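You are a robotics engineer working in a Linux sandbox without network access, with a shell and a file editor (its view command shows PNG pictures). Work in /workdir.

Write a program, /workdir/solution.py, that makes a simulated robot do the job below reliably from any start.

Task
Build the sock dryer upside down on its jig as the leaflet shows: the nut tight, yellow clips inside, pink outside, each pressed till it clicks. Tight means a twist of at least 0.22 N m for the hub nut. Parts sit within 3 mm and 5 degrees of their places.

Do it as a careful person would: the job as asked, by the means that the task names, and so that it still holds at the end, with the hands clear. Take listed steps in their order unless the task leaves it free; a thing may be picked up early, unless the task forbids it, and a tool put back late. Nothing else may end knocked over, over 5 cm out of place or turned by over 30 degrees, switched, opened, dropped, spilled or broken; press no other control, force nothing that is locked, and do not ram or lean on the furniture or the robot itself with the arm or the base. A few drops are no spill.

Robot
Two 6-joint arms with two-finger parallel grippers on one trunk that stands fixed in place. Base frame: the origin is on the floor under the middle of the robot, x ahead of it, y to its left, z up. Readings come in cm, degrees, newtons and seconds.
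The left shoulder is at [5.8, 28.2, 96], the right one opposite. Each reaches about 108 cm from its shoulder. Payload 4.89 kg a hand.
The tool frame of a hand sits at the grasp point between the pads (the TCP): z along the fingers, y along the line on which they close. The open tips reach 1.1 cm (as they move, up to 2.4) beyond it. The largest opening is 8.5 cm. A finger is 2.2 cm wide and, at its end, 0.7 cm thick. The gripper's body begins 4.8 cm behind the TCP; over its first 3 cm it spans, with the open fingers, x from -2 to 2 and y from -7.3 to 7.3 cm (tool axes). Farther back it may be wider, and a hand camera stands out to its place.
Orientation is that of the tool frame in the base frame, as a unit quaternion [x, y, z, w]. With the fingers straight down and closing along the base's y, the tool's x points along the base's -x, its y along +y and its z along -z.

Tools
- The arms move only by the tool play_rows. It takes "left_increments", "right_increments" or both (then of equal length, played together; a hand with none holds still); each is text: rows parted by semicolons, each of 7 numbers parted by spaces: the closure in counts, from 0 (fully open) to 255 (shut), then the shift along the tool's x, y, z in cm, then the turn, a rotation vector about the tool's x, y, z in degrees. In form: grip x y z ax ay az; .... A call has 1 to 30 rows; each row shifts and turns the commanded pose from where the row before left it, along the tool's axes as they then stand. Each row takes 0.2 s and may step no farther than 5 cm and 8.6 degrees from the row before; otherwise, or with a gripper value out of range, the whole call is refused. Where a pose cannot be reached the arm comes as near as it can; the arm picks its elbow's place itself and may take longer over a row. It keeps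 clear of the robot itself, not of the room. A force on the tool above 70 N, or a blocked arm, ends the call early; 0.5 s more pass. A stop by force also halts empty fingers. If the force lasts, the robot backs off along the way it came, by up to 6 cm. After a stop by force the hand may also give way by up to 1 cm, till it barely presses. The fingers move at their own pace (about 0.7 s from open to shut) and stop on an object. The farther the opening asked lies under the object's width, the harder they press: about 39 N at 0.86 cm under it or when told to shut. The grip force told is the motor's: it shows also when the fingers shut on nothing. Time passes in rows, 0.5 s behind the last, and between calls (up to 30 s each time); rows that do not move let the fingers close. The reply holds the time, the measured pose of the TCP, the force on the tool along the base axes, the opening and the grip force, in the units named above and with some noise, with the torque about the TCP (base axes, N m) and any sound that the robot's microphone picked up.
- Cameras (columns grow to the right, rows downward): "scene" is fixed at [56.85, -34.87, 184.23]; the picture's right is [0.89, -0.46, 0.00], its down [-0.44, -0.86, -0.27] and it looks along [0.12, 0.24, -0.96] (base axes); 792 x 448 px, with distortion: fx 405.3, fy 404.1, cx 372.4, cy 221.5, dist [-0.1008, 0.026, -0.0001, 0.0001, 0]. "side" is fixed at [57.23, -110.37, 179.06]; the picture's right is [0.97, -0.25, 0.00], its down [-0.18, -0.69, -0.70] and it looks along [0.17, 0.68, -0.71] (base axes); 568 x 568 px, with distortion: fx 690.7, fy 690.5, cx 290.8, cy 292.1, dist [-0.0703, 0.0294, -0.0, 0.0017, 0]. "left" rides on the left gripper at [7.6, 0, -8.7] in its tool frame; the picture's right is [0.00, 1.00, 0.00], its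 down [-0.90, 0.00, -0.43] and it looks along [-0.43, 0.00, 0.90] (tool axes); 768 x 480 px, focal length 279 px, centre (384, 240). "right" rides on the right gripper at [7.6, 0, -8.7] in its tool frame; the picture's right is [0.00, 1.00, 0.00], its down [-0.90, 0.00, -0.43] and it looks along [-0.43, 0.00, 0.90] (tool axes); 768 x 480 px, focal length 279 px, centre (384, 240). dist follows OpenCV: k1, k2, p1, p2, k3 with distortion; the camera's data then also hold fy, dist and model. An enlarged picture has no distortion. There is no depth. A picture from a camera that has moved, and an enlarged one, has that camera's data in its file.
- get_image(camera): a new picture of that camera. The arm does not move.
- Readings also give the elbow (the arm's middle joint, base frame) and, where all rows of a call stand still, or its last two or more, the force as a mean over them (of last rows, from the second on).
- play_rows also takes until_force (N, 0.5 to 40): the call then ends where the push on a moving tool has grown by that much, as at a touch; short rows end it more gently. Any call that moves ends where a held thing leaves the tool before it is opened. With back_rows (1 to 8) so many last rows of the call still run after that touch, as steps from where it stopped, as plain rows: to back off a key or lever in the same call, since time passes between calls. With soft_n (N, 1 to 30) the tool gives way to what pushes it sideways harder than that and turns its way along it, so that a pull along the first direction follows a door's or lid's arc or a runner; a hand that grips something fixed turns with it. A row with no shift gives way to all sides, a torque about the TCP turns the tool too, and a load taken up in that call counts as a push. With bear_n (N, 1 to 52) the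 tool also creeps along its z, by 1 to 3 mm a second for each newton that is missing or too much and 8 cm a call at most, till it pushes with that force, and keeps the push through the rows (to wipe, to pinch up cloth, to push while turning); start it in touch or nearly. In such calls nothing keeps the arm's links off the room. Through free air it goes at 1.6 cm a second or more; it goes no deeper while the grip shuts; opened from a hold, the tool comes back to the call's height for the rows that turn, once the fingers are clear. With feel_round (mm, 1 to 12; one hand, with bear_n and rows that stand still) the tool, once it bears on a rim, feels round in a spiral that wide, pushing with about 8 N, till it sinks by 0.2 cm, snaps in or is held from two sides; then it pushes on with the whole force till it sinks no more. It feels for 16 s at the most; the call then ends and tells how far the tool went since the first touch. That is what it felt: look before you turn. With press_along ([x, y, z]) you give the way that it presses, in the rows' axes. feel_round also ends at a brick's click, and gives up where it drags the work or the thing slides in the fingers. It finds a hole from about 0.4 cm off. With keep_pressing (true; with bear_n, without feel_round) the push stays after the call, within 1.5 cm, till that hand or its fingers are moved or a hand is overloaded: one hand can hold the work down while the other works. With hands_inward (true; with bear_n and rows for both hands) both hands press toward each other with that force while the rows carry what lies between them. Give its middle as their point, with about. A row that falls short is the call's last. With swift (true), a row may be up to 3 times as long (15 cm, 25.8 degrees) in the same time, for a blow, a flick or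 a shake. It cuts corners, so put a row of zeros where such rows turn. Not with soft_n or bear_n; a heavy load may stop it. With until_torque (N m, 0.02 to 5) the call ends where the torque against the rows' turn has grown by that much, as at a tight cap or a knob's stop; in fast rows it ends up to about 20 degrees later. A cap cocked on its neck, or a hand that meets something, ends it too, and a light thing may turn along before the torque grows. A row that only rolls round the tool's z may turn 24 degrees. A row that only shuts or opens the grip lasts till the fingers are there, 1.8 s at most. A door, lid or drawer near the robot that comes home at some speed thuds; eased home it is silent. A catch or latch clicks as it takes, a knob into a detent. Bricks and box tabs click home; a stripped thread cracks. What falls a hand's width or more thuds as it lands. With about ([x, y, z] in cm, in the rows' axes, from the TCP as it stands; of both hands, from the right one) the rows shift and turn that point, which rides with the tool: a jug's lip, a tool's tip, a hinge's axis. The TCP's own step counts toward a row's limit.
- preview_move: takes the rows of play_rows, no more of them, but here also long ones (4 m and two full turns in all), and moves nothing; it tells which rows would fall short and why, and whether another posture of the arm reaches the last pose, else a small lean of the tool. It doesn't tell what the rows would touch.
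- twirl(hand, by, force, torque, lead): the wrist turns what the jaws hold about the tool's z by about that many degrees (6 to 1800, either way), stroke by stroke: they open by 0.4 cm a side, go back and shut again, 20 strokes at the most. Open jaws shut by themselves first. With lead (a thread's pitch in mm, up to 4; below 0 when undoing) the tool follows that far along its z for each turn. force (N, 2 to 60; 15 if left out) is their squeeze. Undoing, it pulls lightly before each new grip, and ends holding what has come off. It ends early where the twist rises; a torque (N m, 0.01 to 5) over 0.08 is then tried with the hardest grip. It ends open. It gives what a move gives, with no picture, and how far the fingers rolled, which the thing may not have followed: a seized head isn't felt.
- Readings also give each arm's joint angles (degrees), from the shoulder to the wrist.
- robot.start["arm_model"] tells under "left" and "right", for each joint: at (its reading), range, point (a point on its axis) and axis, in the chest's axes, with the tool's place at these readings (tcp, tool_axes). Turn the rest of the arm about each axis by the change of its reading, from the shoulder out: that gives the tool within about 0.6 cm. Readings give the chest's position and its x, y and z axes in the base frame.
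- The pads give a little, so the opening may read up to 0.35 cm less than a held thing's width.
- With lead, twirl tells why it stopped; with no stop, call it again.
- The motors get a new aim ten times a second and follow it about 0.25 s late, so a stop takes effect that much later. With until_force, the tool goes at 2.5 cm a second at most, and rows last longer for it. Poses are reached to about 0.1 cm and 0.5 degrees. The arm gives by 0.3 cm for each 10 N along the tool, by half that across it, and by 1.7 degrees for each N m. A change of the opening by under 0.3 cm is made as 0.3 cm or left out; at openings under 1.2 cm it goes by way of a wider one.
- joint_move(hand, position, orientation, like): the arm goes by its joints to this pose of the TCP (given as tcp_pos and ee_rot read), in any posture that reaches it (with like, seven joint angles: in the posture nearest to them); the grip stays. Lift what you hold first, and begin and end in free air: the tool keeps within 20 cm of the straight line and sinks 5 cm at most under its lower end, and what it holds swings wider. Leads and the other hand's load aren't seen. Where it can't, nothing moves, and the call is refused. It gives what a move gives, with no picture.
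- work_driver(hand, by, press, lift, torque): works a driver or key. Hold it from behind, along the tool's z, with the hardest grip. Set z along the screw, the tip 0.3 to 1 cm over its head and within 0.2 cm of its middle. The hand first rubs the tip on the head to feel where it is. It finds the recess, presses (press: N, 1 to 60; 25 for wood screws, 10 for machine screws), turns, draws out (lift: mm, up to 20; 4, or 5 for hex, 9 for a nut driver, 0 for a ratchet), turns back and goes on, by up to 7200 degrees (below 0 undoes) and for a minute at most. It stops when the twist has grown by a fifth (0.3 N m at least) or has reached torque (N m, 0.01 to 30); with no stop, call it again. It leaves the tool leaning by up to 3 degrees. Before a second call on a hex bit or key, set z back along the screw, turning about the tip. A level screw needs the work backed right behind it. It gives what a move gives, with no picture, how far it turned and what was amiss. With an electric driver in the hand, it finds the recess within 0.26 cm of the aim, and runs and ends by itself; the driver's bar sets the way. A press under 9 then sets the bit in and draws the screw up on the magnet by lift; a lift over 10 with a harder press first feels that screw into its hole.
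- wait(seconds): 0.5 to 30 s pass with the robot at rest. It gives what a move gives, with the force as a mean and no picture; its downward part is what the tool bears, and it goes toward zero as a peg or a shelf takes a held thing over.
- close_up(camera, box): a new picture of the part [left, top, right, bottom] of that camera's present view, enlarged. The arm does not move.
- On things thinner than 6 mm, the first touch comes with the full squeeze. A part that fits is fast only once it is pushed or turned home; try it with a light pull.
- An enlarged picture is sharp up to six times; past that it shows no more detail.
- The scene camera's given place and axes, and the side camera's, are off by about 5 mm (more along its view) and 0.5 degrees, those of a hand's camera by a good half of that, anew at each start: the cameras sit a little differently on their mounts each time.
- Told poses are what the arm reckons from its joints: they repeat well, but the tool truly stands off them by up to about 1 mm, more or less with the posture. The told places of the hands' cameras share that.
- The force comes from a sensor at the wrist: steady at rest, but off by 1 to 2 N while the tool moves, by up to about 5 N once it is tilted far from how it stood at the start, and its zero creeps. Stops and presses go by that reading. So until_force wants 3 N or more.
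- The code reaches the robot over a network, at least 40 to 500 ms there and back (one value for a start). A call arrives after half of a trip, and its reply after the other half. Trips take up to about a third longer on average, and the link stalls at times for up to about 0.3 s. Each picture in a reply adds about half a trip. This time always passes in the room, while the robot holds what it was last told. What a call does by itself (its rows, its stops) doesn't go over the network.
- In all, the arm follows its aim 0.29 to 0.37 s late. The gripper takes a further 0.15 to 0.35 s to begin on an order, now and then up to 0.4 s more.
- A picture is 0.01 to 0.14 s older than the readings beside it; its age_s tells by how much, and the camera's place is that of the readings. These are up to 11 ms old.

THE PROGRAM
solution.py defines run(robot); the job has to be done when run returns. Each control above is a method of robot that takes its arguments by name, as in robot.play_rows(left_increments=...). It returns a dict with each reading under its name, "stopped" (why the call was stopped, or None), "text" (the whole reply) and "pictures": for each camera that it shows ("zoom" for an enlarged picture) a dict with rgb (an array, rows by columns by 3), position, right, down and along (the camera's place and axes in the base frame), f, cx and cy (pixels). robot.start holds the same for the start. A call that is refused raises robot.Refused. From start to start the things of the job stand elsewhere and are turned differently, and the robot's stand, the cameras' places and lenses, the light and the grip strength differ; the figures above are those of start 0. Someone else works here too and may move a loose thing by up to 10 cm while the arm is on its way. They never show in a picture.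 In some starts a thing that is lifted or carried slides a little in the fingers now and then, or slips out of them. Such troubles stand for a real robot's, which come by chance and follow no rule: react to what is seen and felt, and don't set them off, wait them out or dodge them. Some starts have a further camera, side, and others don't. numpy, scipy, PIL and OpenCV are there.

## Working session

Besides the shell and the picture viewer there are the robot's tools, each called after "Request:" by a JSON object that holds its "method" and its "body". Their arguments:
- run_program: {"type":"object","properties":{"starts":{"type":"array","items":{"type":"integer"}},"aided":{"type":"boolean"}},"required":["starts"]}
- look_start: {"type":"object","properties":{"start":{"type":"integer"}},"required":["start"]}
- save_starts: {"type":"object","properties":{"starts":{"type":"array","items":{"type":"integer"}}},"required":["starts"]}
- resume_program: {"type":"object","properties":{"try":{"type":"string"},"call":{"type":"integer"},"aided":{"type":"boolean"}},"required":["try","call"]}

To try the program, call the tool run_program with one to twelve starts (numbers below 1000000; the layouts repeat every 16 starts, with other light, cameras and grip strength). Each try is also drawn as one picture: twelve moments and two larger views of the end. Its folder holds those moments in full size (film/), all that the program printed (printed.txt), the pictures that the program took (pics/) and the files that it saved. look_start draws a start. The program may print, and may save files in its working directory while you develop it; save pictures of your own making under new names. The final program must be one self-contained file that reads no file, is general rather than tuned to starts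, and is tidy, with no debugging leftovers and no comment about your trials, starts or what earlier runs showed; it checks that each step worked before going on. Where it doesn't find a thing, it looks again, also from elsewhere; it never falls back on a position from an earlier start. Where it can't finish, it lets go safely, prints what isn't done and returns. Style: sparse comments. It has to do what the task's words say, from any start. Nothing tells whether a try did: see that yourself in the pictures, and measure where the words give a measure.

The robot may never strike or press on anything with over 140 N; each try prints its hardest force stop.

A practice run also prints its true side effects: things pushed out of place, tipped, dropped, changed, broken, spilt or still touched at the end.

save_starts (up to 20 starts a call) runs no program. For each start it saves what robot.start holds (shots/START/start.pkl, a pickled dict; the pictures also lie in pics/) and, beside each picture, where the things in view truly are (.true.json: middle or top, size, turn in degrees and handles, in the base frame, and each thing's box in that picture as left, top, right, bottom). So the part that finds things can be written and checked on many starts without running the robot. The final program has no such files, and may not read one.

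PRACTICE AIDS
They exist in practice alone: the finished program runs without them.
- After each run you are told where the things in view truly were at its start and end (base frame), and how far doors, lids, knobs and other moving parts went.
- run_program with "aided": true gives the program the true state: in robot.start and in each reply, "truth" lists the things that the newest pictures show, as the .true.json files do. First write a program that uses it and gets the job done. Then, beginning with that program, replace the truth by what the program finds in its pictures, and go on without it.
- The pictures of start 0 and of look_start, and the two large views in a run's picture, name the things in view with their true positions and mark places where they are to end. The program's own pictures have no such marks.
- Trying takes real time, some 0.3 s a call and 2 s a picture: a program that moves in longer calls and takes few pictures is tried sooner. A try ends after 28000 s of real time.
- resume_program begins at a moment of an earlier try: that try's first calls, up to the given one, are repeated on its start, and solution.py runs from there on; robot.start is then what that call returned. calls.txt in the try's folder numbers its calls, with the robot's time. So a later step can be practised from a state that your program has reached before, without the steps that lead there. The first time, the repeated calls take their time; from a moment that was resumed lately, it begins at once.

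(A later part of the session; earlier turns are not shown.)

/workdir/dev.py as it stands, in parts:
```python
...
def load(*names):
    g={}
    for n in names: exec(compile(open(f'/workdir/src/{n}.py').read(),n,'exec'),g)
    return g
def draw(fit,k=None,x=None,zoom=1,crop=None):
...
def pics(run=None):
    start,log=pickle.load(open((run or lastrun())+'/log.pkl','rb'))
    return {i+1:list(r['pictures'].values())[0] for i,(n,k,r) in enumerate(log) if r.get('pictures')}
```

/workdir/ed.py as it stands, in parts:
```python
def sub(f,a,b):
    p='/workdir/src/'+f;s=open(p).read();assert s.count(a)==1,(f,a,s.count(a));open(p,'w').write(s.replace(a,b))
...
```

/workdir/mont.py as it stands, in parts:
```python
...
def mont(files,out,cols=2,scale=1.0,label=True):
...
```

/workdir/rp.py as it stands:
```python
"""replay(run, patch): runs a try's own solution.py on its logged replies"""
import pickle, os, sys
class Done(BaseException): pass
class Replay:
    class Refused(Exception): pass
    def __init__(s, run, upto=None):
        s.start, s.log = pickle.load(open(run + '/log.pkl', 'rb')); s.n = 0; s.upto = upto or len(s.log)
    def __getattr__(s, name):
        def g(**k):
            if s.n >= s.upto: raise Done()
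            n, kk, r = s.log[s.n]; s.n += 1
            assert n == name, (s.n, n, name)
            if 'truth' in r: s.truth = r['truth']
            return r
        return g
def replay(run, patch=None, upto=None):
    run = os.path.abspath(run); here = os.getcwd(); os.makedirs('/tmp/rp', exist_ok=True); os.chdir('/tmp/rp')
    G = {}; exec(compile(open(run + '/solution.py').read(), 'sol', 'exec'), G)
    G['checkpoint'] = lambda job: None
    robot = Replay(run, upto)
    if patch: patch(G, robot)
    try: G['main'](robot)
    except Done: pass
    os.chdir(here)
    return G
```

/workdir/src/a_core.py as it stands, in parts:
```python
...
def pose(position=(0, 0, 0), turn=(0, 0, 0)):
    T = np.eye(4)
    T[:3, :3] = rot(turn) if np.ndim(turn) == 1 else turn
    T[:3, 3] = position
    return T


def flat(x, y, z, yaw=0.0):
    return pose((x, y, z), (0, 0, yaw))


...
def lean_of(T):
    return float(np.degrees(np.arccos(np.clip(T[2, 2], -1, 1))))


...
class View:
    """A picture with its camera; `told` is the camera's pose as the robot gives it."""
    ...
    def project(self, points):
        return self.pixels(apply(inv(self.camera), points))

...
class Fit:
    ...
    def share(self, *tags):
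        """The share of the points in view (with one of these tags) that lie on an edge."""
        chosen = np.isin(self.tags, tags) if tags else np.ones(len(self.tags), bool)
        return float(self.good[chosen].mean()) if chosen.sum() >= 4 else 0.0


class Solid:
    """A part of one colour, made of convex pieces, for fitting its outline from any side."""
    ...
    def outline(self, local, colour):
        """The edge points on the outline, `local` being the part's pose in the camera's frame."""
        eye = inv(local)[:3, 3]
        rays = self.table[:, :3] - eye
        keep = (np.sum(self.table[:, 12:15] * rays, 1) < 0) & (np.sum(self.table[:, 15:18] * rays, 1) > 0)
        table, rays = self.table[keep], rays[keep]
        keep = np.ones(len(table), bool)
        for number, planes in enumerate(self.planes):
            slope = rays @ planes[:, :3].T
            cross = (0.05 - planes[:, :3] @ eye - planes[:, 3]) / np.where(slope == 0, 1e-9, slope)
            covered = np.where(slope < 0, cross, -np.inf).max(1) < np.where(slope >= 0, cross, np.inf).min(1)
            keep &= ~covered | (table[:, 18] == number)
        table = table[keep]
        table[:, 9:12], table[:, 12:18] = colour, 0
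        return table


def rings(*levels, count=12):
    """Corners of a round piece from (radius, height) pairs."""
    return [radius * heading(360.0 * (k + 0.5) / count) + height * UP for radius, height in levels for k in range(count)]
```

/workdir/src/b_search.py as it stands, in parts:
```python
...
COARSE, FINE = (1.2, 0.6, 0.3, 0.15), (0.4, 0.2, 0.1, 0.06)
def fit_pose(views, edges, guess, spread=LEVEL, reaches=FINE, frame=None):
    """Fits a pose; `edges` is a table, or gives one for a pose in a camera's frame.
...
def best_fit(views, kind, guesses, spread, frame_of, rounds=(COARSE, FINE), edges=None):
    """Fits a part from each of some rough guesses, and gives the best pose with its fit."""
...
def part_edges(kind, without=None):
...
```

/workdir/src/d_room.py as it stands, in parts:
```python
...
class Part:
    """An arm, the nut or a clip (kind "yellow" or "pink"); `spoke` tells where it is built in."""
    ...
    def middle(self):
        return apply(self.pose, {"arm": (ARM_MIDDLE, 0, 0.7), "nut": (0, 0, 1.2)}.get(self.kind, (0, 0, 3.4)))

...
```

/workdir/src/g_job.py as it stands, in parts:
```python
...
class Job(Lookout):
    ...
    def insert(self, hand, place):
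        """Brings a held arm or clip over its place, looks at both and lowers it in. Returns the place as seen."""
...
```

View /tmp/m.png

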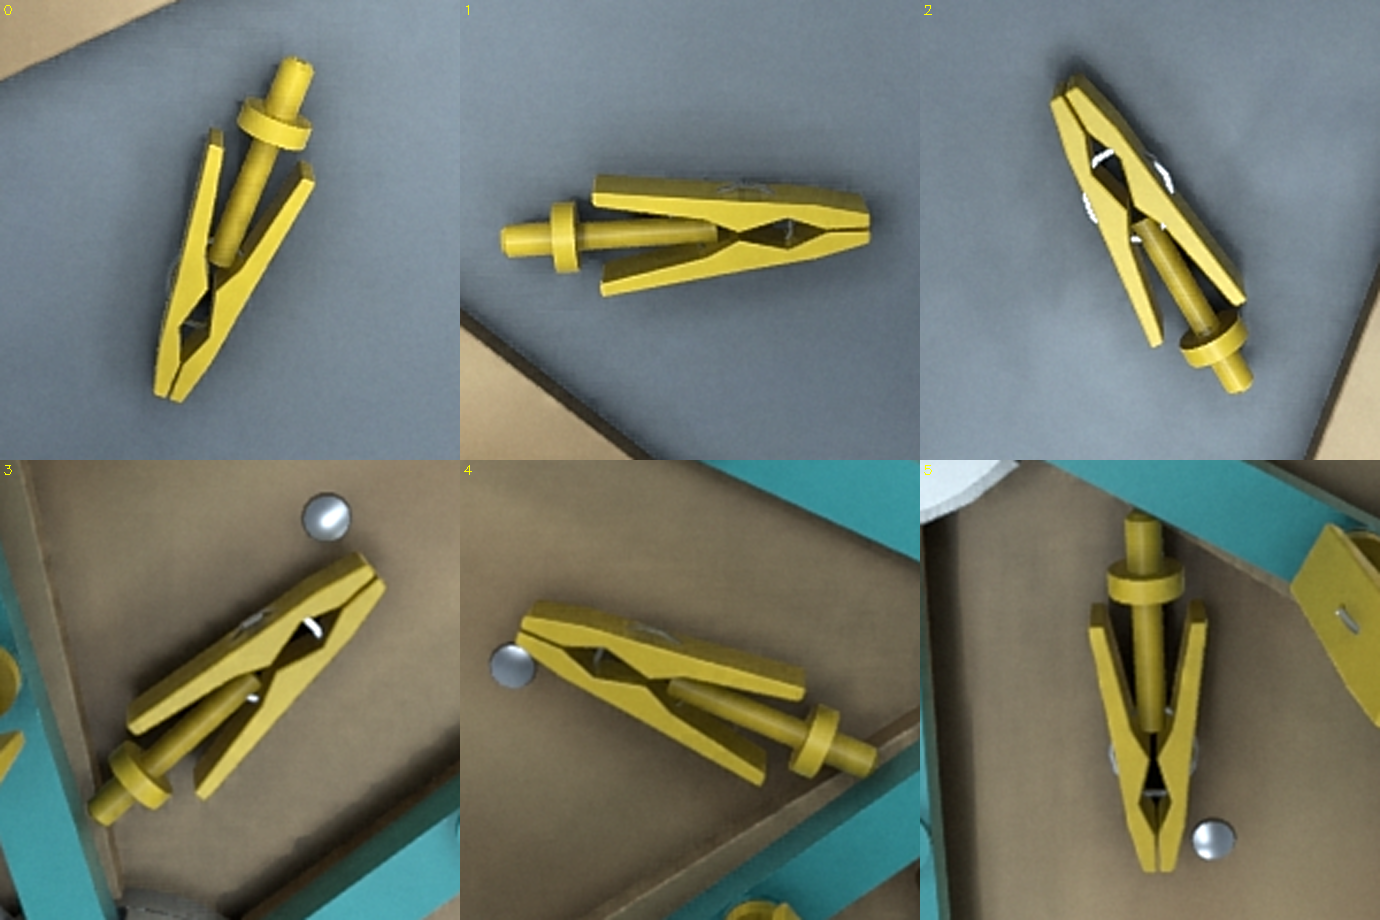

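```bash
cd /workdir; cp -r src src_bak5; cat > /tmp/sets.py <<'E'
import sys; sys.path.insert(0,'/workdir')
from rp import replay
import pickle
sets=[]
def patch(G,robot):
    ff=G['fit_fallen']
    def f(views,kind,near):
        r=ff(views,kind,near)
        tr=robot.truth['things'] if isinstance(robot.truth,dict) else robot.truth
        sets.append(dict(views=[v.__dict__ for v in views],kind=kind,near=near,place=r[0],truth=tr,n=robot.n))
        return r
    G['fit_fallen']=f
replay(sys.argv[1],patch)
pickle.dump(sets,open(sys.argv[2],'wb')); print(len(sets))
E
time python3 /tmp/sets.py runs/028_start7 /tmp/sets28.pkl
```

```text
Trouble: dropped.
Trouble: dropped.
Trouble: the fingers missed the yellow clip.
Trouble: the fingers missed the yellow clip.
Trouble: the fingers missed the yellow clip.
Trouble: the yellow clip isn't where it was.
Trouble: the yellow clip lay in a tight spot and must be laid down anew.
Trouble: dropped.
Trouble: the yellow clip isn't where it was.
Trouble: dropped.
Trouble: dropped.
Trouble: dropped.
Trouble: the fingers missed the yellow clip.
Trouble: the yellow clip isn't where it was.
Trouble: the yellow clip isn't where it was.
Trouble: no grip for the yellow clip.
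Trouble: no grip for the yellow clip.
Trouble: no grip for the yellow clip.
Trouble: no grip for the yellow clip.
Trouble: no grip for the yellow clip.
Trouble: no grip for the yellow clip.
Trouble: no grip for the yellow clip.
Trouble: no grip for the yellow clip.
Not done: the yellow clips; the pink clips; the last check.
10
real	0m48.242s
user	0m45.445s
sys	0m2.749s
```

```bash
cd /workdir; cat > /tmp/a.py <<'E'
import sys; sys.path.insert(0,'/workdir')
from dev import *; from mont import mont
G=load('a_core','b_parts','b_search','c_hand','d_room'); globals().update({k:v for k,v in G.items() if not k.startswith('__')})
G['dbg']=print
sets=pickle.load(open('/tmp/sets28.pkl','rb'))
for s in sets:
    vs=[]
    for d in s['views']:
        v=View.__new__(View); v.__dict__.update(d); vs.append(v)
    s['views']=vs
def solid(p):
    lever=[(p['x0'],p['z0']),(p['xi'],p['z0']-0.04),(0.0,p['zi']),(0.0,p['top']),(p['xt'],p['top']),(p['x1'],p['z1'])]
    return Solid(*([(i*x,k*p['h'],z) for x,z in lever for k in (1,-1)] for i in (1,-1)),
        rings((p['rs'],p['zf']),(p['rs'],4.0)),rings((p['rf'],p['zp']),(p['rf'],p['zf'])),rings((0.215,p['tip']),(p['rp'],p['tip']+0.08),(p['rp'],p['zp'])))
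p0=dict(x0=1.0,z0=1.82,xi=0.74,zi=4.5,top=6.8,xt=0.3,x1=0.53,z1=5.5,h=0.59,rs=0.26,zf=1.35,rf=0.65,zp=1.0,tip=0.0,rp=0.295)
from scipy.optimize import minimize
def fitall(p,poses,search=False):
    G['CLIP_SOLID']=solid(p); out=[]
    for s,T in zip(sets,poses):
        gs=[T@flat(0,0,0,r) for r in range(0,180,15)] if search else [T]
        out.append(best_fit(s['views'],'yellow',gs,(1,1,1,15,15,15),lambda g:pose(Part('yellow',g).middle()),rounds=(FINE,FINE[1:]) ))
    return out
res=fitall(p0,[s['place'] for s in sets],True)
for s,(T,f) in zip(sets,res):
    x=min((t for t in s['truth'] if 'yellow' in t['name']),key=lambda t:np.linalg.norm(Part('yellow',T).middle()-t['centre']))
    print(s['n'],round(f.share(),2),len(f.good),'roll',round(np.degrees(np.arctan2(T[2,1],T[2,0]))%180,1),'was',round(np.degrees(np.arctan2(s['place'][2,1],s['place'][2,0]))%180,1),round(lean_of(T),1),x['tilt'],(Part('yellow',T).middle()-x['centre']).round(2), np.median(f.residuals[f.weights>0]/f.scales[f.weights>0]).round(3))
pickle.dump([T for T,f in res],open('/tmp/poses28.pkl','wb'))
ims=[]
for k in (2,5,8):
    T,f=res[k]
    for v,im in zip(sets[k]['views'],draw(f,zoom=2)):
        x,y=(v.project(Part('yellow',T).middle())*2).astype(int); ims.append(im[max(0,y-200):y+200,x-200:x+200])
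mont(ims,'/tmp/m.png',3,1.0)
E
python3 /tmp/a.py
```

```text
22 0.77 321 roll 2.0 was 177.6 98.1 97 [-0.05  0.02 -0.  ] 0.005
73 0.67 316 roll 1.8 was 1.6 65.8 67 [ 0.11 -0.11  0.11] -0.0
143 0.61 326 roll 0.6 was 34.1 97.4 97 [-0.03  0.09  0.14] 0.006
162 0.79 322 roll 0.4 was 179.4 97.4 97 [0.02 0.09 0.06] 0.003
202 0.6 513 roll 87.1 was 87.8 94.1 94 [ 0.03 -0.11  0.01] 0.011
247 0.7 530 roll 88.3 was 88.5 90.3 91 [-0.07  0.07  0.13] 0.008
291 0.63 300 roll 18.5 was 31.0 0.8 1 [-0.03  0.02 -0.06] 0.006
335 0.53 476 roll 87.1 was 88.1 87.5 90 [ 0.06 -0.08  0.11] 0.011
367 0.61 352 roll 1.2 was 179.4 97.2 97 [ 0.08 -0.15  0.11] 0.008
430 0.67 337 roll 2.1 was 2.7 105.8 105 [-0.06  0.07  0.06] 0.01
```

View /tmp/m.png

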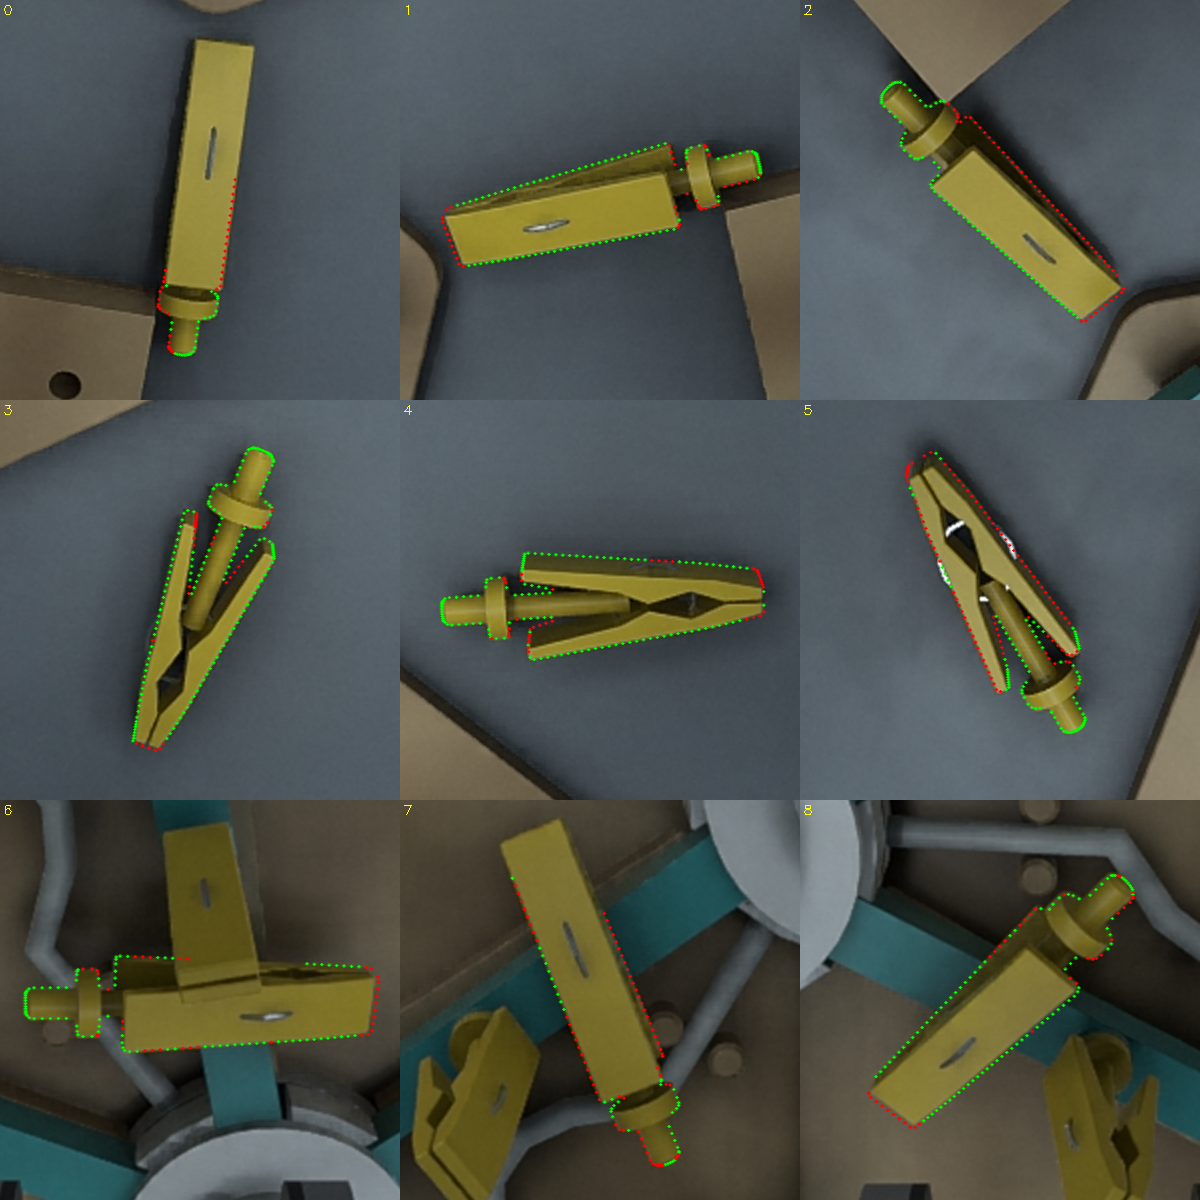

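```bash
cd /workdir; sed -n '28,104p' runs/028_start7/log.txt | cut -c1-200 | grep -v "wait\|checkpoint"; sed -n '508,523p' runs/028_start7/log.txt | cut -c1-200
```

```text
   #21 play_ l t 685.7 [82.97, 11.6, 90.52] F [-0.6, -1.7, -0.7] M [0.23, -0.07, -0.01] w 2.41 0.0  
   #22 close_up left
inspect yellow [82.211 10.897 75.5  ] (array([[ 0.089, -0.424, -0.901, 85.402],
       [-0.088, -0.905,  0.417,  9.406],
       [-0.992,  0.042, -0.118, 76.12 ]]), 0.6574712643678161, 435, 'T:est-true [-0.06  0.02  0.12] yaw -19.5 tilt 96.8/97')
settled [-0.031 -0.042 -0.1  ] T:est-true [-0.08 -0.   -0.01] yaw -0.1 tilt 97.3/97
   #23 play_ l t 694.1 [40.12, 38.14, 103.75] F [-0.8, -1.6, -1.1] M [0.23, -0.13, -0.01] w 2.41 0.0  
   #24 get_image scene
plan yellow 10.107 left (array([-2.127,  0.   ,  3.288]), array([-0.379, -0.   ,  0.925]), array([ 0.925, -0.   ,  0.379]), array([78.192, 22.069, 75.215]), None)
   #25 play_ l t 701.4 [82.13, 10.66, 82.67] F [-0.7, -2.2, -0.1] M [0.28, -0.11, -0.09] w 2.81 0.0  
   #26 close_up left
measure yellow [ 0.095  0.005  0.002 -0.001  0.001  0.179] 0.803 132 T:est-true [ 0.01  0.   -0.01] yaw 0.0 tilt 97.3/97
   #27 play_ l t 703.1 [82.3, 10.8, 82.0] F [-0.7, -2.4, -0.5] M [0.33, -0.1, -0.09] w 2.81 0.1  
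   #28 play_ l t 705.8 [82.29, 10.91, 77.71] F [-0.3, -1.1, -0.2] M [0.16, -0.04, -0.04] w 2.81 0.1 {'until_force': 5} 
   #29 close_up left
measure yellow [ 0.001 -0.001  0.002 -0.001  0.001  0.021] 0.822 118 T:est-true [ 0.01  0.   -0.01] yaw 0.1 tilt 97.3/97
   #30 play_ l t 708.0 [82.29, 10.9, 77.74] F [-0.9, -1.2, -0.1] M [0.17, -0.12, -0.05] w 1.19 38.7  
   #31 play_ l t 709.4 [82.31, 10.89, 79.26] F [-0.6, -1.9, -0.3] M [0.26, -0.07, -0.08] w 1.19 38.6  
   #32 play_ l t 712.1 [74.61, 22.12, 78.9] F [-0.4, -1.7, -1.4] M [0.23, -0.02, -0.04] w 1.19 39.1  
   #33 play_ l t 714.2 [74.68, 22.07, 76.96] F [-0.5, -1.6, -0.1] M [0.21, -0.08, -0.05] w 1.19 38.7 {'until_force': 4} ["stopped in row 1 (left hand): the force on the tool changed by as much as was 
   #34 play_ l t 715.9 [74.68, 22.07, 76.96] F [-0.8, -1.8, -0.3] M [0.24, -0.11, -0.05] w 2.81 0.0  
   #35 play_ l t 717.8 [74.66, 22.06, 81.78] F [0.0, -1.5, -1.0] M [0.19, 0.03, -0.06] w 2.81 0.1  
plan yellow 6.949 left (array([-2.256, -0.   ,  4.964]), array([ 0.569, -0.   ,  0.822]), array([ 0.822,  0.   , -0.569]), array([80.052, 27.089, 74.6  ]), None)
   #36 play_ l t 720.5 [73.0, 22.02, 81.62] F [-1.4, -2.1, -2.7] M [0.23, -0.36, 0.2] w 2.81 0.1  
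   #37 close_up left
measure yellow [ 0.121  0.082 -0.007  0.     0.011  0.082] 1.0 85 T:est-true [ 0.04  0.06 -0.02] yaw -0.0 tilt 97.3/97
   #38 play_ l t 722.1 [73.04, 22.2, 81.07] F [-2.2, -2.2, -2.4] M [0.23, -0.42, 0.21] w 2.81 0.1  
   #39 play_ l t 724.8 [73.13, 22.12, 76.79] F [-1.2, -2.3, -3.5] M [0.26, -0.42, 0.23] w 2.81 0.1 {'until_force': 5} 
   #40 close_up left
measure yellow [-0.087 -0.017  0.029 -0.     0.002 -0.01 ] 0.92 88 T:est-true [-0.05  0.04  0.01] yaw -0.0 tilt 97.3/97
   #41 play_ l t 727.1 [73.13, 22.12, 76.78] F [-1.3, -2.5, -2.7] M [0.28, -0.34, 0.24] w 1.19 39.2  
   #42 play_ l t 728.4 [73.11, 22.12, 78.32] F [-2.0, -2.4, -3.2] M [0.26, -0.47, 0.2] w 1.19 38.7  
   #43 play_ l t 733.8 [78.52, 25.57, 81.47] F [-1.5, -2.1, -0.9] M [0.27, -0.19, 0.0] w 1.19 39.2  
   #44 get_image left
   #45 close_up left
held yellow [ 0.027  0.056  0.004 -0.201  0.34   0.002] 0.848 33 T:est-true [-0.06  0.    0.02] yaw -0.1 tilt 0.4/0
slid 0.906 32 [ 0.002  0.055 -0.043] [-0.224  0.212 -0.017] T:est-true [-0.04  0.02 -0.02] yaw -0.2 tilt 0.2/0
base [-0.085  0.144  0.011 -0.001 -0.016  0.262] [0.91, 0.0, 1.0] 285
   #46 play_ l t 736.4 [78.43, 25.46, 80.95] F [-1.9, -2.2, -2.0] M [0.38, -0.31, 0.0] w 1.19 38.5  
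   #47 play_ l t 737.7 [78.36, 25.53, 80.71] F [-0.5, -2.2, -1.6] M [0.34, -0.15, 0.12] w 1.19 39.0  
off [-0.028 -0.001  1.229]
   #48 play_ l t 740.3 [78.34, 25.45, 79.44] F [-1.9, -2.8, 2.5] M [0.46, -0.25, 0.09] w 1.19 39.0 {'until_force': 6} 
off [ 0.006 -0.049 -0.014]
   #49 play_ l t 742.6 [78.34, 25.45, 79.44] F [-1.6, -2.7, -1.6] M [0.4, -0.24, 0.07] w 2.77 0.1  
   #50 play_ l t 744.6 [78.33, 25.55, 83.99] F [-1.6, -2.4, -1.5] M [0.36, -0.25, 0.01] w 2.77 0.1  
   #51 close_up left
measure yellow [-0.069  0.056 -0.003  0.411 -0.127  0.048] 0.805 82 T:est-true [-0.04 -0.05  0.01] yaw 0.0 tilt 0.4/0
plan yellow 2.343 left (array([0. , 0. , 5.8]), array([-0.985,  0.   , -0.174]), array([ 0.174,  0.   , -0.985]), array([78.217, -8.053, 75.995]), -90)
   #52 play_ l t 751.9 [79.91, 26.99, 85.24] F [-0.5, -1.4, -1.2] M [0.21, -0.08, 0.0] w 2.77 0.0  
   #53 close_up left
measure yellow [ 0.048  0.124 -0.008  0.143 -0.271  0.333] 1.0 75 T:est-true [ 0.01  0.07 -0.  ] yaw 0.4 tilt 0.7/0
   #54 play_ l t 753.6 [79.85, 27.04, 84.68] F [-0.6, -1.9, -1.5] M [0.29, -0.13, 0.02] w 2.77 0.1  
   #55 play_ l t 756.2 [79.91, 27.11, 80.37] F [-0.7, -1.9, -1.2] M [0.28, -0.11, 0.02] w 2.77 0.0 {'until_force': 5} 
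   #56 close_up left
measure yellow [-0.005  0.019  0.007  0.263 -0.208  0.205] 1.0 75 T:est-true [0.01 0.09 0.01] yaw 0.6 tilt 1.0/0
   #57 play_ l t 758.5 [79.92, 27.07, 80.4] F [-0.4, -3.2, -1.0] M [0.17, -0.18, 0.0] w 1.19 38.6  
   #58 play_ l t 759.8 [79.9, 27.14, 81.91] F [-0.6, -1.9, -2.0] M [0.3, -0.12, -0.01] w 1.19 38.9  
   #59 play_ l t 765.6 [81.76, -5.33, 84.34] F [-0.8, -1.5, -1.4] M [0.16, -0.1, 0.02] w 1.19 38.5  
DROP yellow [ 3.393 -6.388  0.   ] 84.417
   #60 play_ l t 767.4 [82.36, -2.2, 84.4] F [-1.2, -2.0, -2.3] M [0.21, -0.17, 0.03] w 2.77 0.1  
   #61 play_ l t 769.1 [82.36, -2.2, 84.4] F [-1.0, -2.0, -2.4] M [0.2, -0.14, 0.03] w 0.0 31.4  
TROUBLE dropped
   #63 play_ l t 772.2 [82.36, -2.2, 84.4] F [-1.2, -2.0, -2.5] M [0.21, -0.15, 0.03] w 2.41 0.0  
   #65 play_ l t 779.4 [40.17, 38.06, 104.11] F [-0.6, -2.0, -2.1] M [0.27, -0.09, -0.01] w 2.41 0.1  
   #66 play_ r t 784.4 [85.29, -0.64, 89.03] F [-1.1, -0.9, -0.5] M [0.11, -0.18, 0.0] w 2.38 0.1  
   #67 get_image right
spots yellow [82.355 -2.225 74.   ] [array([81.453, -3.691, 75.5  ])]
   #68 play_ r t 789.3 [82.28, -4.24, 90.53] F [-0.8, 0.0, 0.3] M [0.01, -0.13, 0.01] w 2.38 0.1  
   #69 close_up right
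   #70 play_ r t 793.7 [80.44, -4.04, 90.49] F [-0.7, 0.1, -0.8] M [0.0, -0.11, 0.01] w 2.38 0.2  
   #71 close_up right
   #72 play_ r t 798.2 [81.43, -2.64, 90.42] F [-0.8, -0.9, -1.2] M [0.12, -0.15, 0.02] w 2.41 0.1  
       [ 0.033,  0.999,  0.02 , 77.443]]), 0.555, 400, 'T:est-true [ 0.02 -0.09  0.11] yaw 0.6 tilt 88.8/90')
settled [0. 0. 0.] T:est-true [ 0.02 -0.09  0.11] yaw 0.6 tilt 88.8/90
   #336 play_ r t 1407.5 [39.8, -37.9, 103.95] F [-0.5, 0.3, -0.1] M [-0.05, -0.08, 0.01] w 2.81 0.1  
   #337 get_image scene
plan yellow 11.274 left (array([-0.   ,  2.347,  6.705]), array([-0.   ,  0.5  , -0.866]), array([ 0.   , -0.866, -0.5  ]), array([85.652, 27.06 , 74.6  ]), None)
   #338 play_ l t 1416.2 [81.46, -4.09, 84.75] F [-1.4, -1.2, -1.3] M [0.25, -0.23, -0.01] w 2.81 0.1  
   #339 play_ l t 1417.3 [81.47, -4.09, 84.75] F [-0.9, -1.6, -1.5] M [0.3, -0.19, 0.03] w 2.81 0.1  
   #340 close_up left
measure yellow [-0.102  0.048  0.003  0.001 -0.    -0.183] 0.767 133 T:est-true [-0.08 -0.04  0.11] yaw 0.4 tilt 88.8/90
   #341 play_ l t 1419.0 [81.34, -4.23, 84.21] F [-0.9, -1.5, -1.1] M [0.26, -0.17, 0.03] w 2.81 0.1  
   #342 play_ l t 1421.6 [81.21, -4.1, 79.9] F [-0.8, -1.0, -1.1] M [0.2, -0.14, -0.01] w 2.81 0.0 {'until_force': 5} 
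   #343 close_up left
measure yellow [-0.011 -0.011  0.001  0.001  0.001 -0.052] 0.699 133 T:est-true [-0.1  -0.05  0.12] yaw 0.3 tilt 88.8/90
   #344 play_ l t 1423.7 [81.21, -4.1, 79.9] F [-0.5, -1.4, -1.1] M [0.25, -0.12, 0.02] w 0.0 31.4  ['stopped in row 1 (left hand): the held thing left the tool; the commanded pose is now the measured
TROUBLE the fingers missed the yellow clip
   #345 wait r t 1425.0 [39.82, -37.9, 103.98] F [-0.6, 0.4, -0.3] M [-0.07, -0.08, 0.0] w 2.81 0.0 {'seconds': 0.5} 
```

```bash
cd /workdir; sed -n '105,162p' runs/028_start7/log.txt | cut -c1-190 | grep -v "wait\|checkpoint" | grep -A3 -B3 "TROUBLE\|plan\|insp"|grep -v "^--" | head -50; python3 - <<'E'
import sys; sys.path.insert(0,'/workdir')
from dev import *; from mont import mont
P=pics('runs/028_start7')
ns=[n for n in P if 74<n<110]+[343]
print(ns)
mont([np.ascontiguousarray(P[n]['rgb'][...,::-1]) for n in [331,340,343,69,79,82] if n in P],'/tmp/m.png',3,0.6)
E
```

```text
   #73 close_up right
inspect yellow [81.453 -3.691 75.5  ] (array([[ 0.144, -0.954,  0.263, 80.213],
       [ 0.385,  0.298,  0.874, -7.08 ],
       [-0.912, -0.025,  0.41 , 75.109]]), 0.6066838046272494, 389, 'T:est-true [ 0.11 -0.11  0.1 ] yaw 7.5 tilt 65.8/67')
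settled [0. 0. 0.] T:est-true [ 0.11 -0.11  0.1 ] yaw 7.5 tilt 65.8/67
   #74 play_ r t 805.3 [39.85, -37.8, 104.16] F [-0.8, 0.0, -0.4] M [-0.01, -0.12, 0.0] w 2.38 0.0  
   #75 get_image scene
plan yellow 16.497 left (array([-2.863,  0.28 ,  6.701]), array([ 0.555, -0.139,  0.82 ]), array([ 0.806, -0.155, -0.571]), array([85.652, 27.06 , 74.6  ]), None)
   #76 play_ l t 813.2 [81.33, -2.36, 85.41] F [-1.3, -1.5, -1.6] M [0.12, -0.19, 0.08] w 2.81 0.1  
   #77 close_up left
measure yellow [-0.184  0.193  0.003  0.     0.006 -0.983] 0.777 94 T:est-true [-0.08  0.08  0.11] yaw 6.5 tilt 65.8/67
   #80 close_up left
measure yellow [ 0.058  0.02  -0.004 -0.007 -0.006  0.736] 0.853 95 T:est-true [-0.02  0.1   0.1 ] yaw 7.2 tilt 65.8/67
   #81 play_ l t 819.9 [81.15, -2.1, 80.51] F [-0.3, -2.1, -1.7] M [0.21, -0.05, 0.08] w 0.0 31.3  
TROUBLE the fingers missed the yellow clip
   #83 play_ l t 823.1 [81.15, -2.1, 80.51] F [-0.2, -1.9, -1.9] M [0.18, -0.04, 0.07] w 2.41 0.1  
   #84 play_ l t 824.7 [81.18, -2.11, 84.49] F [-0.8, -1.3, -1.8] M [0.09, -0.12, 0.04] w 2.41 0.1  
   #86 play_ l t 832.2 [40.11, 37.99, 104.19] F [-0.1, -1.4, -1.1] M [0.2, -0.03, 0.0] w 2.41 0.0  
   #87 get_image scene
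plan yellow 15.066 right (array([-2.732, -0.363,  5.025]), array([ 0.374,  0.054, -0.926]), array([0.904, 0.201, 0.377]), array([ 74.624, -16.425,  75.215]), None)
   #88 play_ r t 839.4 [81.33, -3.61, 84.48] F [0.3, -0.2, -0.6] M [0.08, -0.01, 0.06] w 2.77 0.1  
   #89 close_up right
measure yellow [ 0.135 -0.311 -0.008 -0.     0.003  0.274] 0.69 129 T:est-true [ 0.11 -0.21  0.09] yaw 6.5 tilt 65.8/67
   #92 close_up right
measure yellow [-0.003 -0.056 -0.009  0.002  0.004  0.646] 0.533 120 T:est-true [ 0.11 -0.26  0.08] yaw 7.1 tilt 65.8/67
   #93 play_ r t 846.1 [81.53, -4.05, 79.94] F [0.0, -2.7, 3.8] M [0.06, -0.06, -0.01] w 0.0 32.0  
TROUBLE the fingers missed the yellow clip
   #96 play_ r t 851.2 [81.53, -4.06, 79.96] F [-0.2, 0.1, -0.4] M [0.03, -0.05, -0.01] w 2.41 0.2  
   #97 play_ r t 852.8 [81.49, -3.96, 83.71] F [-0.3, -0.2, -1.5] M [0.15, -0.07, -0.04] w 2.41 0.1  
   #98 play_ r t 858.2 [40.08, -38.13, 103.95] F [-0.4, -0.6, -0.5] M [0.08, -0.08, 0.01] w 2.41 0.1  
   #99 get_image scene
plan yellow 15.92 left (array([-2.863,  0.28 ,  6.701]), array([ 0.555, -0.139,  0.82 ]), array([ 0.806, -0.155, -0.571]), array([85.652, 27.06 , 74.6  ]), None)
   #100 play_ l t 866.1 [81.3, -2.4, 85.29] F [-0.7, -1.7, -2.0] M [0.14, -0.12, 0.08] w 2.81 0.2  
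   #101 close_up left
measure yellow [-0.127  0.283 -0.    -0.    -0.     6.51 ] 0.457 94 T:est-true [-0.12  0.02  0.08] yaw 18.7 tilt 65.8/70
   #104 close_up left
measure yellow [ 0.051  0.068 -0.003 -0.001 -0.005  0.081] 0.719 96 T:est-true [-0.06  0.09  0.08] yaw 18.7 tilt 65.8/70
   #105 play_ l t 872.9 [80.94, -2.1, 80.44] F [-0.1, -1.7, -2.0] M [0.14, -0.03, 0.07] w 0.0 31.4  
TROUBLE the fingers missed the yellow clip
   #107 play_ l t 876.1 [80.94, -2.09, 80.44] F [-0.4, -1.8, -2.2] M [0.15, -0.07, 0.08] w 2.41 0.0  
   #108 play_ l t 877.7 [80.91, -2.09, 84.47] F [-1.2, -1.0, -2.3] M [0.06, -0.21, 0.06] w 2.41 0.0  
   #110 play_ l t 885.0 [40.05, 37.97, 103.88] F [-0.9, -1.5, -0.9] M [0.21, -0.14, -0.01] w 2.41 0.0  
[75, 77, 80, 87, 89, 92, 99, 101, 104, 343]
```

View /tmp/m.png

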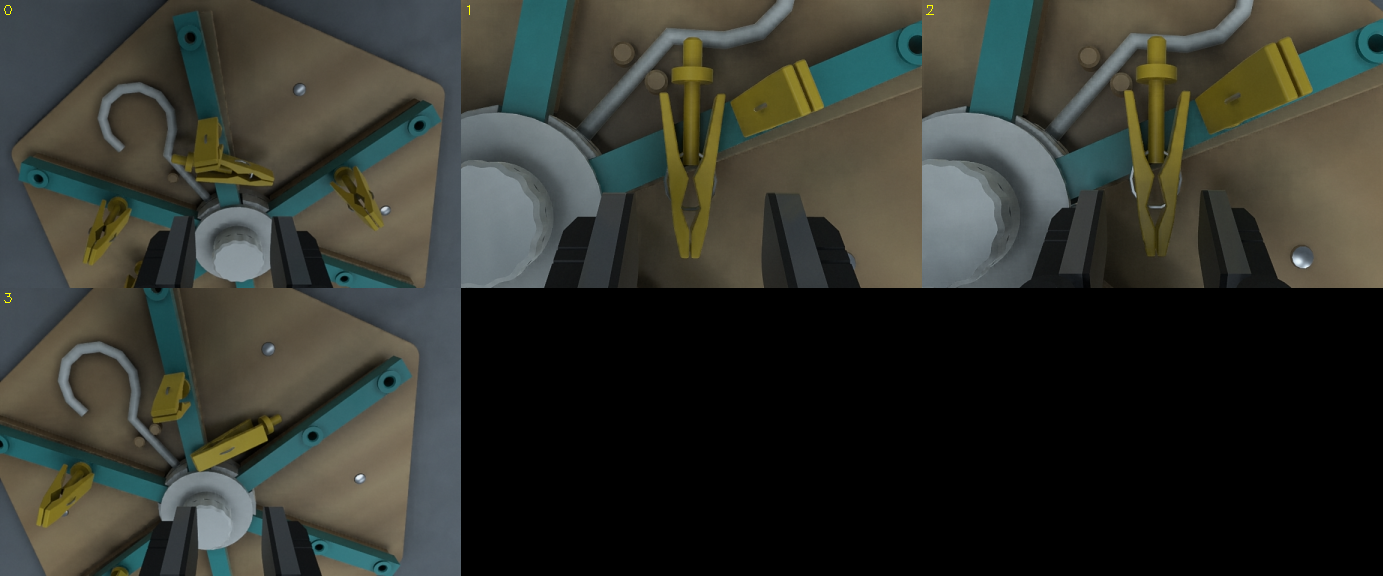

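```bash
cd /workdir; sed -n '425,450p;733,745p' runs/028_start7/log.txt | cut -c1-190 | grep -v "wait\|play_"; python3 - <<'E'
import sys; sys.path.insert(0,'/workdir')
from dev import *; from mont import mont
P=pics('runs/028_start7')
mont([np.ascontiguousarray(P[n]['rgb'][...,::-1]) for n in [285,287,289,291] if n in P],'/tmp/m.png',2,0.8)
start,log=pickle.load(open('runs/028_start7/log.pkl','rb'))
for n in (291,len(log)-5,len(log)-4,len(log)-3,len(log)-2):
    tr=log[n-1][2].get('truth')
    if tr:
        tr=tr['things'] if isinstance(tr,dict) else tr
        print(n,[(t['centre'],t['tilt']) for t in tr if 'yellow' in t['name']])
for f in ('313','486'):
  d=pickle.load(open(f'runs/028_start7/state_{f}.pkl','rb'))
  print([(p['pose'][:3,3].round(1).tolist(),p['spoke'],p['fallen']) for p in d['parts'] if p['kind']=='yellow'])
E
```

```text
DROP yellow [2.027 6.733 0.   ] 87.461
TROUBLE dropped
checkpoint 283
   #285 get_image left
spots yellow [80.883 11.001 74.   ] [array([81.464,  8.427, 75.5  ])]
   #287 close_up left
   #289 close_up left
   #291 close_up left
inspect yellow [81.464  8.427 75.5  ] (array([[-0.013,  1.   , -0.007, 80.588],
       [-1.   , -0.013,  0.011,  8.985],
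       [ 0.011,  0.007,  1.   , 74.744]]), 0.7471698113207547, 265, 'T:est-true [-0.03  0.02 -0.06] yaw -1.7 tilt 0.8/1')
settled [0. 0. 0.] T:est-true [-0.03  0.02 -0.06] yaw -1.7 tilt 0.8/1
   #293 get_image scene
plan yellow 4.633 left (array([0. , 0. , 5.8]), array([-0.985,  0.   , -0.174]), array([ 0.174,  0.   , -0.985]), array([78.217, -8.053, 75.995]), -90)
   #295 close_up left
checkpoint 480
plan yellow inf left False
TROUBLE no grip for the yellow clip
checkpoint 482
   #484 get_image scene
plan yellow inf left False
TROUBLE no grip for the yellow clip
291 [([80.0, 38.0, 78.0], 0), ([78.2, 10.2, 79.4], 0), ([86.4, -3.0, 79.4], 0), ([85.6, 38.0, 78.0], 0), ([80.6, 9.0, 78.2], 1), ([86.2, 5.6, 79.4], 0)]
499 [([78.4, -8.0, 79.4], 0), ([78.1, 10.2, 79.4], 0), ([86.3, -3.1, 79.4], 0), ([70.3, 5.5, 79.4], 0), ([80.6, 9.0, 78.2], 1), ([86.1, 5.6, 79.4], 0)]
500 [([78.4, -8.0, 79.4], 0), ([78.1, 10.2, 79.4], 0), ([86.3, -3.1, 79.4], 0), ([70.3, 5.5, 79.4], 0), ([80.6, 9.0, 78.2], 1), ([86.1, 5.6, 79.4], 0)]
501 [([78.4, -8.0, 79.4], 0), ([78.1, 10.2, 79.4], 0), ([86.3, -3.1, 79.4], 0), ([70.3, 5.5, 79.4], 0), ([80.6, 9.0, 78.2], 1), ([86.1, 5.6, 79.4], 0)]
502 [([78.4, -8.0, 79.4], 0), ([78.1, 10.2, 79.4], 0), ([86.3, -3.1, 79.4], 0), ([70.3, 5.5, 79.4], 0), ([80.6, 9.0, 78.2], 1), ([86.1, 5.6, 79.4], 0)]
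[([86.1, 5.5, 76.0], 30, False), ([86.1, -3.5, 76.0], -30, False), ([78.1, 10.2, 76.0], 90, False), ([85.7, 38.1, 74.6], None, False), ([78.4, -8.1, 76.0], -90, False), ([80.6, 9.0, 74.7], None, False)]
[([86.1, 5.5, 76.0], 30, False), ([86.1, -3.5, 76.0], -30, False), ([78.1, 10.2, 76.0], 90, False), ([78.4, -8.1, 76.0], -90, False), ([80.6, 9.0, 74.7], None, False), ([70.4, 5.5, 76.0], 150, False)]
```

View /tmp/m.png

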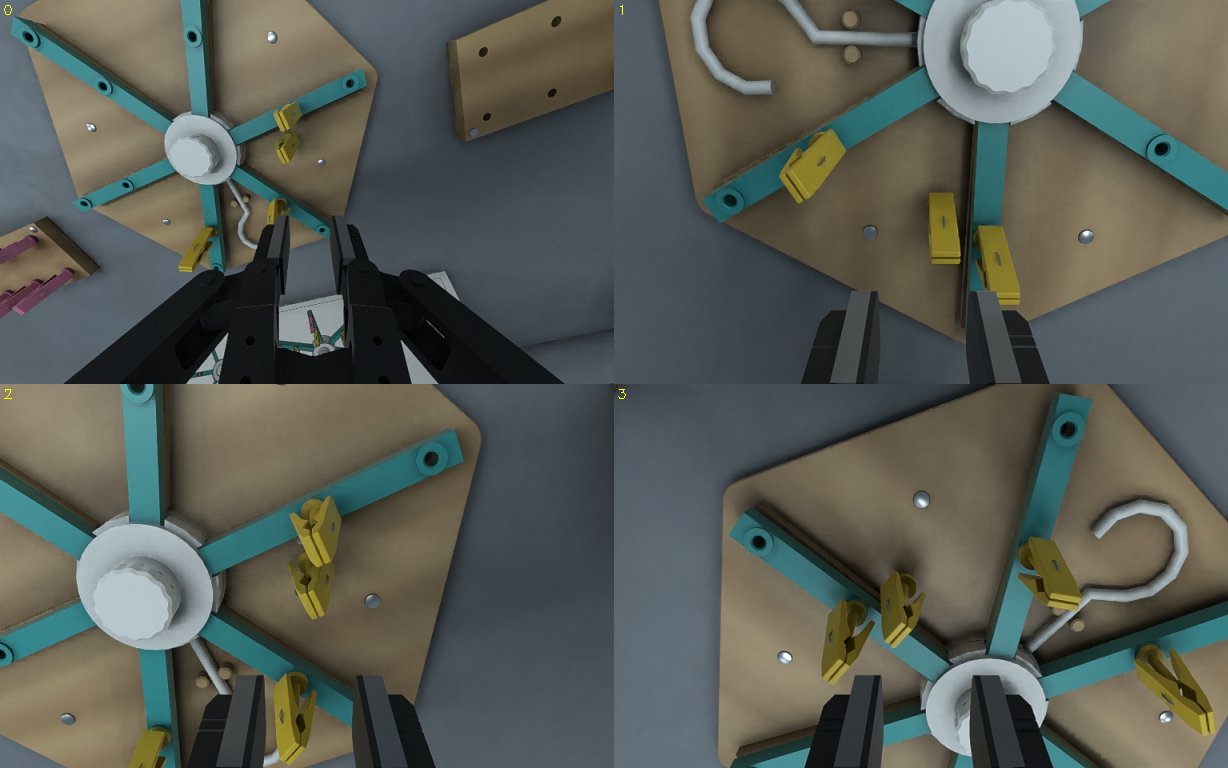

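```bash
cd /workdir; python3 - <<'E'
from ed import *
sub('src/a_core.py','cross = (0.05 - planes[:, :3] @ eye - planes[:, 3])','cross = (-0.01 - planes[:, :3] @ eye - planes[:, 3])')
E
cat ed.py; cat > /tmp/b.py <<'E'
import sys; sys.path.insert(0,'/workdir')
from dev import *; from mont import mont
G=load('a_core','b_parts','b_search','c_hand','d_room'); globals().update({k:v for k,v in G.items() if not k.startswith('__')})
G['dbg']=print
sets=pickle.load(open('/tmp/sets28.pkl','rb')); poses=pickle.load(open('/tmp/poses28.pkl','rb'))
print([t for t in sets[0]['truth'] if 'yellow' in t['name']][0])
items=[]
for s,T in zip(sets,poses):
    for d in s['views']:
        v=View.__new__(View); v.__dict__.update(d); items.append([v,T])
def solid(p):
    lever=[(p['x0'],p['z0']),(p['xi'],p['z0']-0.04),(-0.05,p['zi']),(-0.05,p['top']),(p['xt'],p['top']),(p['x1'],p['z1'])]
    return Solid(*([(i*x,k*p['h'],z) for x,z in lever for k in (1,-1)] for i in (1,-1)),
        rings((p['rs'],p['zf']-0.1),(p['rs'],4.0)),rings((p['rf'],p['zp']),(p['rf'],p['zf'])),rings((0.215,p['tip']),(p['rp'],p['tip']+0.08),(p['rp'],p['zp']+0.1)))
p=dict(x0=1.0,z0=1.82,xi=0.74,zi=4.5,top=6.8,xt=0.3,x1=0.53,z1=5.5,h=0.59,rs=0.26,zf=1.35,rf=0.65,zp=1.0,tip=0.0,rp=0.295)
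def cost(p,refit=False,show=False):
    G['CLIP_SOLID']=solid(p); c=0; n=0; sh=[]
    for it in items:
        T,f=fit_pose([it[0]],part_edges('yellow'),it[1],(0.1,0.1,0.1,0.5,0.5,0.5),(0.1,0.06),pose(Part('yellow',it[1]).middle()))
        e=np.abs(f.residuals/f.scales); e[f.weights<=0]=1
        c+=np.minimum(e,0.05).sum(); n+=len(e); sh.append(f.share())
    if show: print(np.round(sh,2))
    return c/n
best=cost(p,show=True); print(best)
for step in (0.04,0.02,0.01):
    for k in p:
        if k=='tip': continue
        for sg in (1,-1):
            moved=False
            while True:
                q=dict(p); q[k]+=sg*step*(5 if k in('zi','z1') else 1); c=cost(q)
                if c<best-2e-5: best,p,moved=c,q,True
                else: break
            if moved: break
    print(round(best,4),{k:round(v,2) for k,v in p.items()},flush=True)
cost(p,show=True)
E
time python3 /tmp/b.py
```

```text
def sub(f,a,b):
    p='/workdir/src/'+f;s=open(p).read();assert s.count(a)==1,(f,a,s.count(a));open(p,'w').write(s.replace(a,b))
def between(f,a,b,new):
    p='/workdir/src/'+f;s=open(p).read();i=s.index(a);j=s.index(b,i) if b else len(s);open(p,'w').write(s[:i]+new+s[j:])
{'name': 'yellow sock clip', 'centre': [80.0, 38.0, 78.0], 'size': [2.0, 1.3, 6.8], 'yaw': -90.0, 'tilt': 0, 'foot_top_z': [74.6, 81.4]}
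[0.77 0.92 0.8  0.49 0.69 0.89 0.57 0.75 0.68 0.95 0.92 0.77 0.64 0.62 0.56 0.87 0.83 0.61 0.69 0.85 0.53 0.53 0.72 0.5  0.75 0.74 0.71 0.49 0.87 0.8 ]
0.021512513616776217
0.0202 {'x0': 1.0, 'z0': 1.86, 'xi': 0.78, 'zi': 4.7, 'top': 6.76, 'xt': 0.26, 'x1': 0.53, 'z1': 5.5, 'h': 0.59, 'rs': 0.26, 'zf': 1.35, 'rf': 0.61, 'zp': 1.0, 'tip': 0.0, 'rp': 0.29}
0.019 {'x0': 0.98, 'z0': 1.8, 'xi': 0.78, 'zi': 4.7, 'top': 6.74, 'xt': 0.26, 'x1': 0.53, 'z1': 5.5, 'h': 0.59, 'rs': 0.24, 'zf': 1.35, 'rf': 0.63, 'zp': 1.0, 'tip': 0.0, 'rp': 0.27}
0.0189 {'x0': 0.98, 'z0': 1.8, 'xi': 0.78, 'zi': 4.7, 'top': 6.74, 'xt': 0.26, 'x1': 0.53, 'z1': 5.5, 'h': 0.59, 'rs': 0.24, 'zf': 1.35, 'rf': 0.62, 'zp': 0.99, 'tip': 0.0, 'rp': 0.28}
[0.86 0.92 0.91 0.53 0.73 0.83 0.82 0.86 0.8  0.88 0.92 0.75 0.69 0.76 0.66 0.86 0.9  0.54 0.82 0.93 0.67 0.62 0.75 0.6  0.86 0.73 0.81 0.57 0.95 0.92]Traceback (most recent call last):
  File "<stdin>", line 2, in <module>
  File "/workdir/ed.py", line 2, in sub
    p='/workdir/src/'+f;s=open(p).read();assert s.count(a)==1,(f,a,s.count(a));open(p,'w').write(s.replace(a,b))
                          ~~~~^^^
FileNotFoundError: [Errno 2] No such file or directory: '/workdir/src/src/a_core.py'

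real	0m17.430s
user	0m16.845s
sys	0m0.657s
```

```bash
cd /workdir; python3 - <<'E'
from ed import *
sub('a_core.py','cross = (0.05 - planes[:, :3] @ eye - planes[:, 3])','cross = (-0.01 - planes[:, :3] @ eye - planes[:, 3])')
E
time python3 /tmp/b.py | tail -4
```

```text
0.0208 {'x0': 1.0, 'z0': 1.86, 'xi': 0.78, 'zi': 3.9, 'top': 6.76, 'xt': 0.26, 'x1': 0.53, 'z1': 5.5, 'h': 0.59, 'rs': 0.26, 'zf': 1.35, 'rf': 0.61, 'zp': 1.0, 'tip': 0.0, 'rp': 0.29}
0.0199 {'x0': 1.0, 'z0': 1.82, 'xi': 0.78, 'zi': 3.9, 'top': 6.76, 'xt': 0.26, 'x1': 0.53, 'z1': 5.5, 'h': 0.59, 'rs': 0.24, 'zf': 1.35, 'rf': 0.63, 'zp': 1.0, 'tip': 0.0, 'rp': 0.27}
0.0198 {'x0': 1.0, 'z0': 1.83, 'xi': 0.78, 'zi': 3.95, 'top': 6.76, 'xt': 0.26, 'x1': 0.53, 'z1': 5.5, 'h': 0.58, 'rs': 0.24, 'zf': 1.35, 'rf': 0.63, 'zp': 1.0, 'tip': 0.0, 'rp': 0.27}
[0.8  0.9  0.94 0.56 0.73 0.66 0.6  0.73 0.9  0.89 0.92 0.72 0.64 0.77 0.7  0.87 0.9  0.58 0.63 0.88 0.6  0.55 0.7  0.63 0.85 0.77 0.8  0.64 0.92 0.93]
real	0m21.046s
user	0m20.603s
sys	0m0.615s
```

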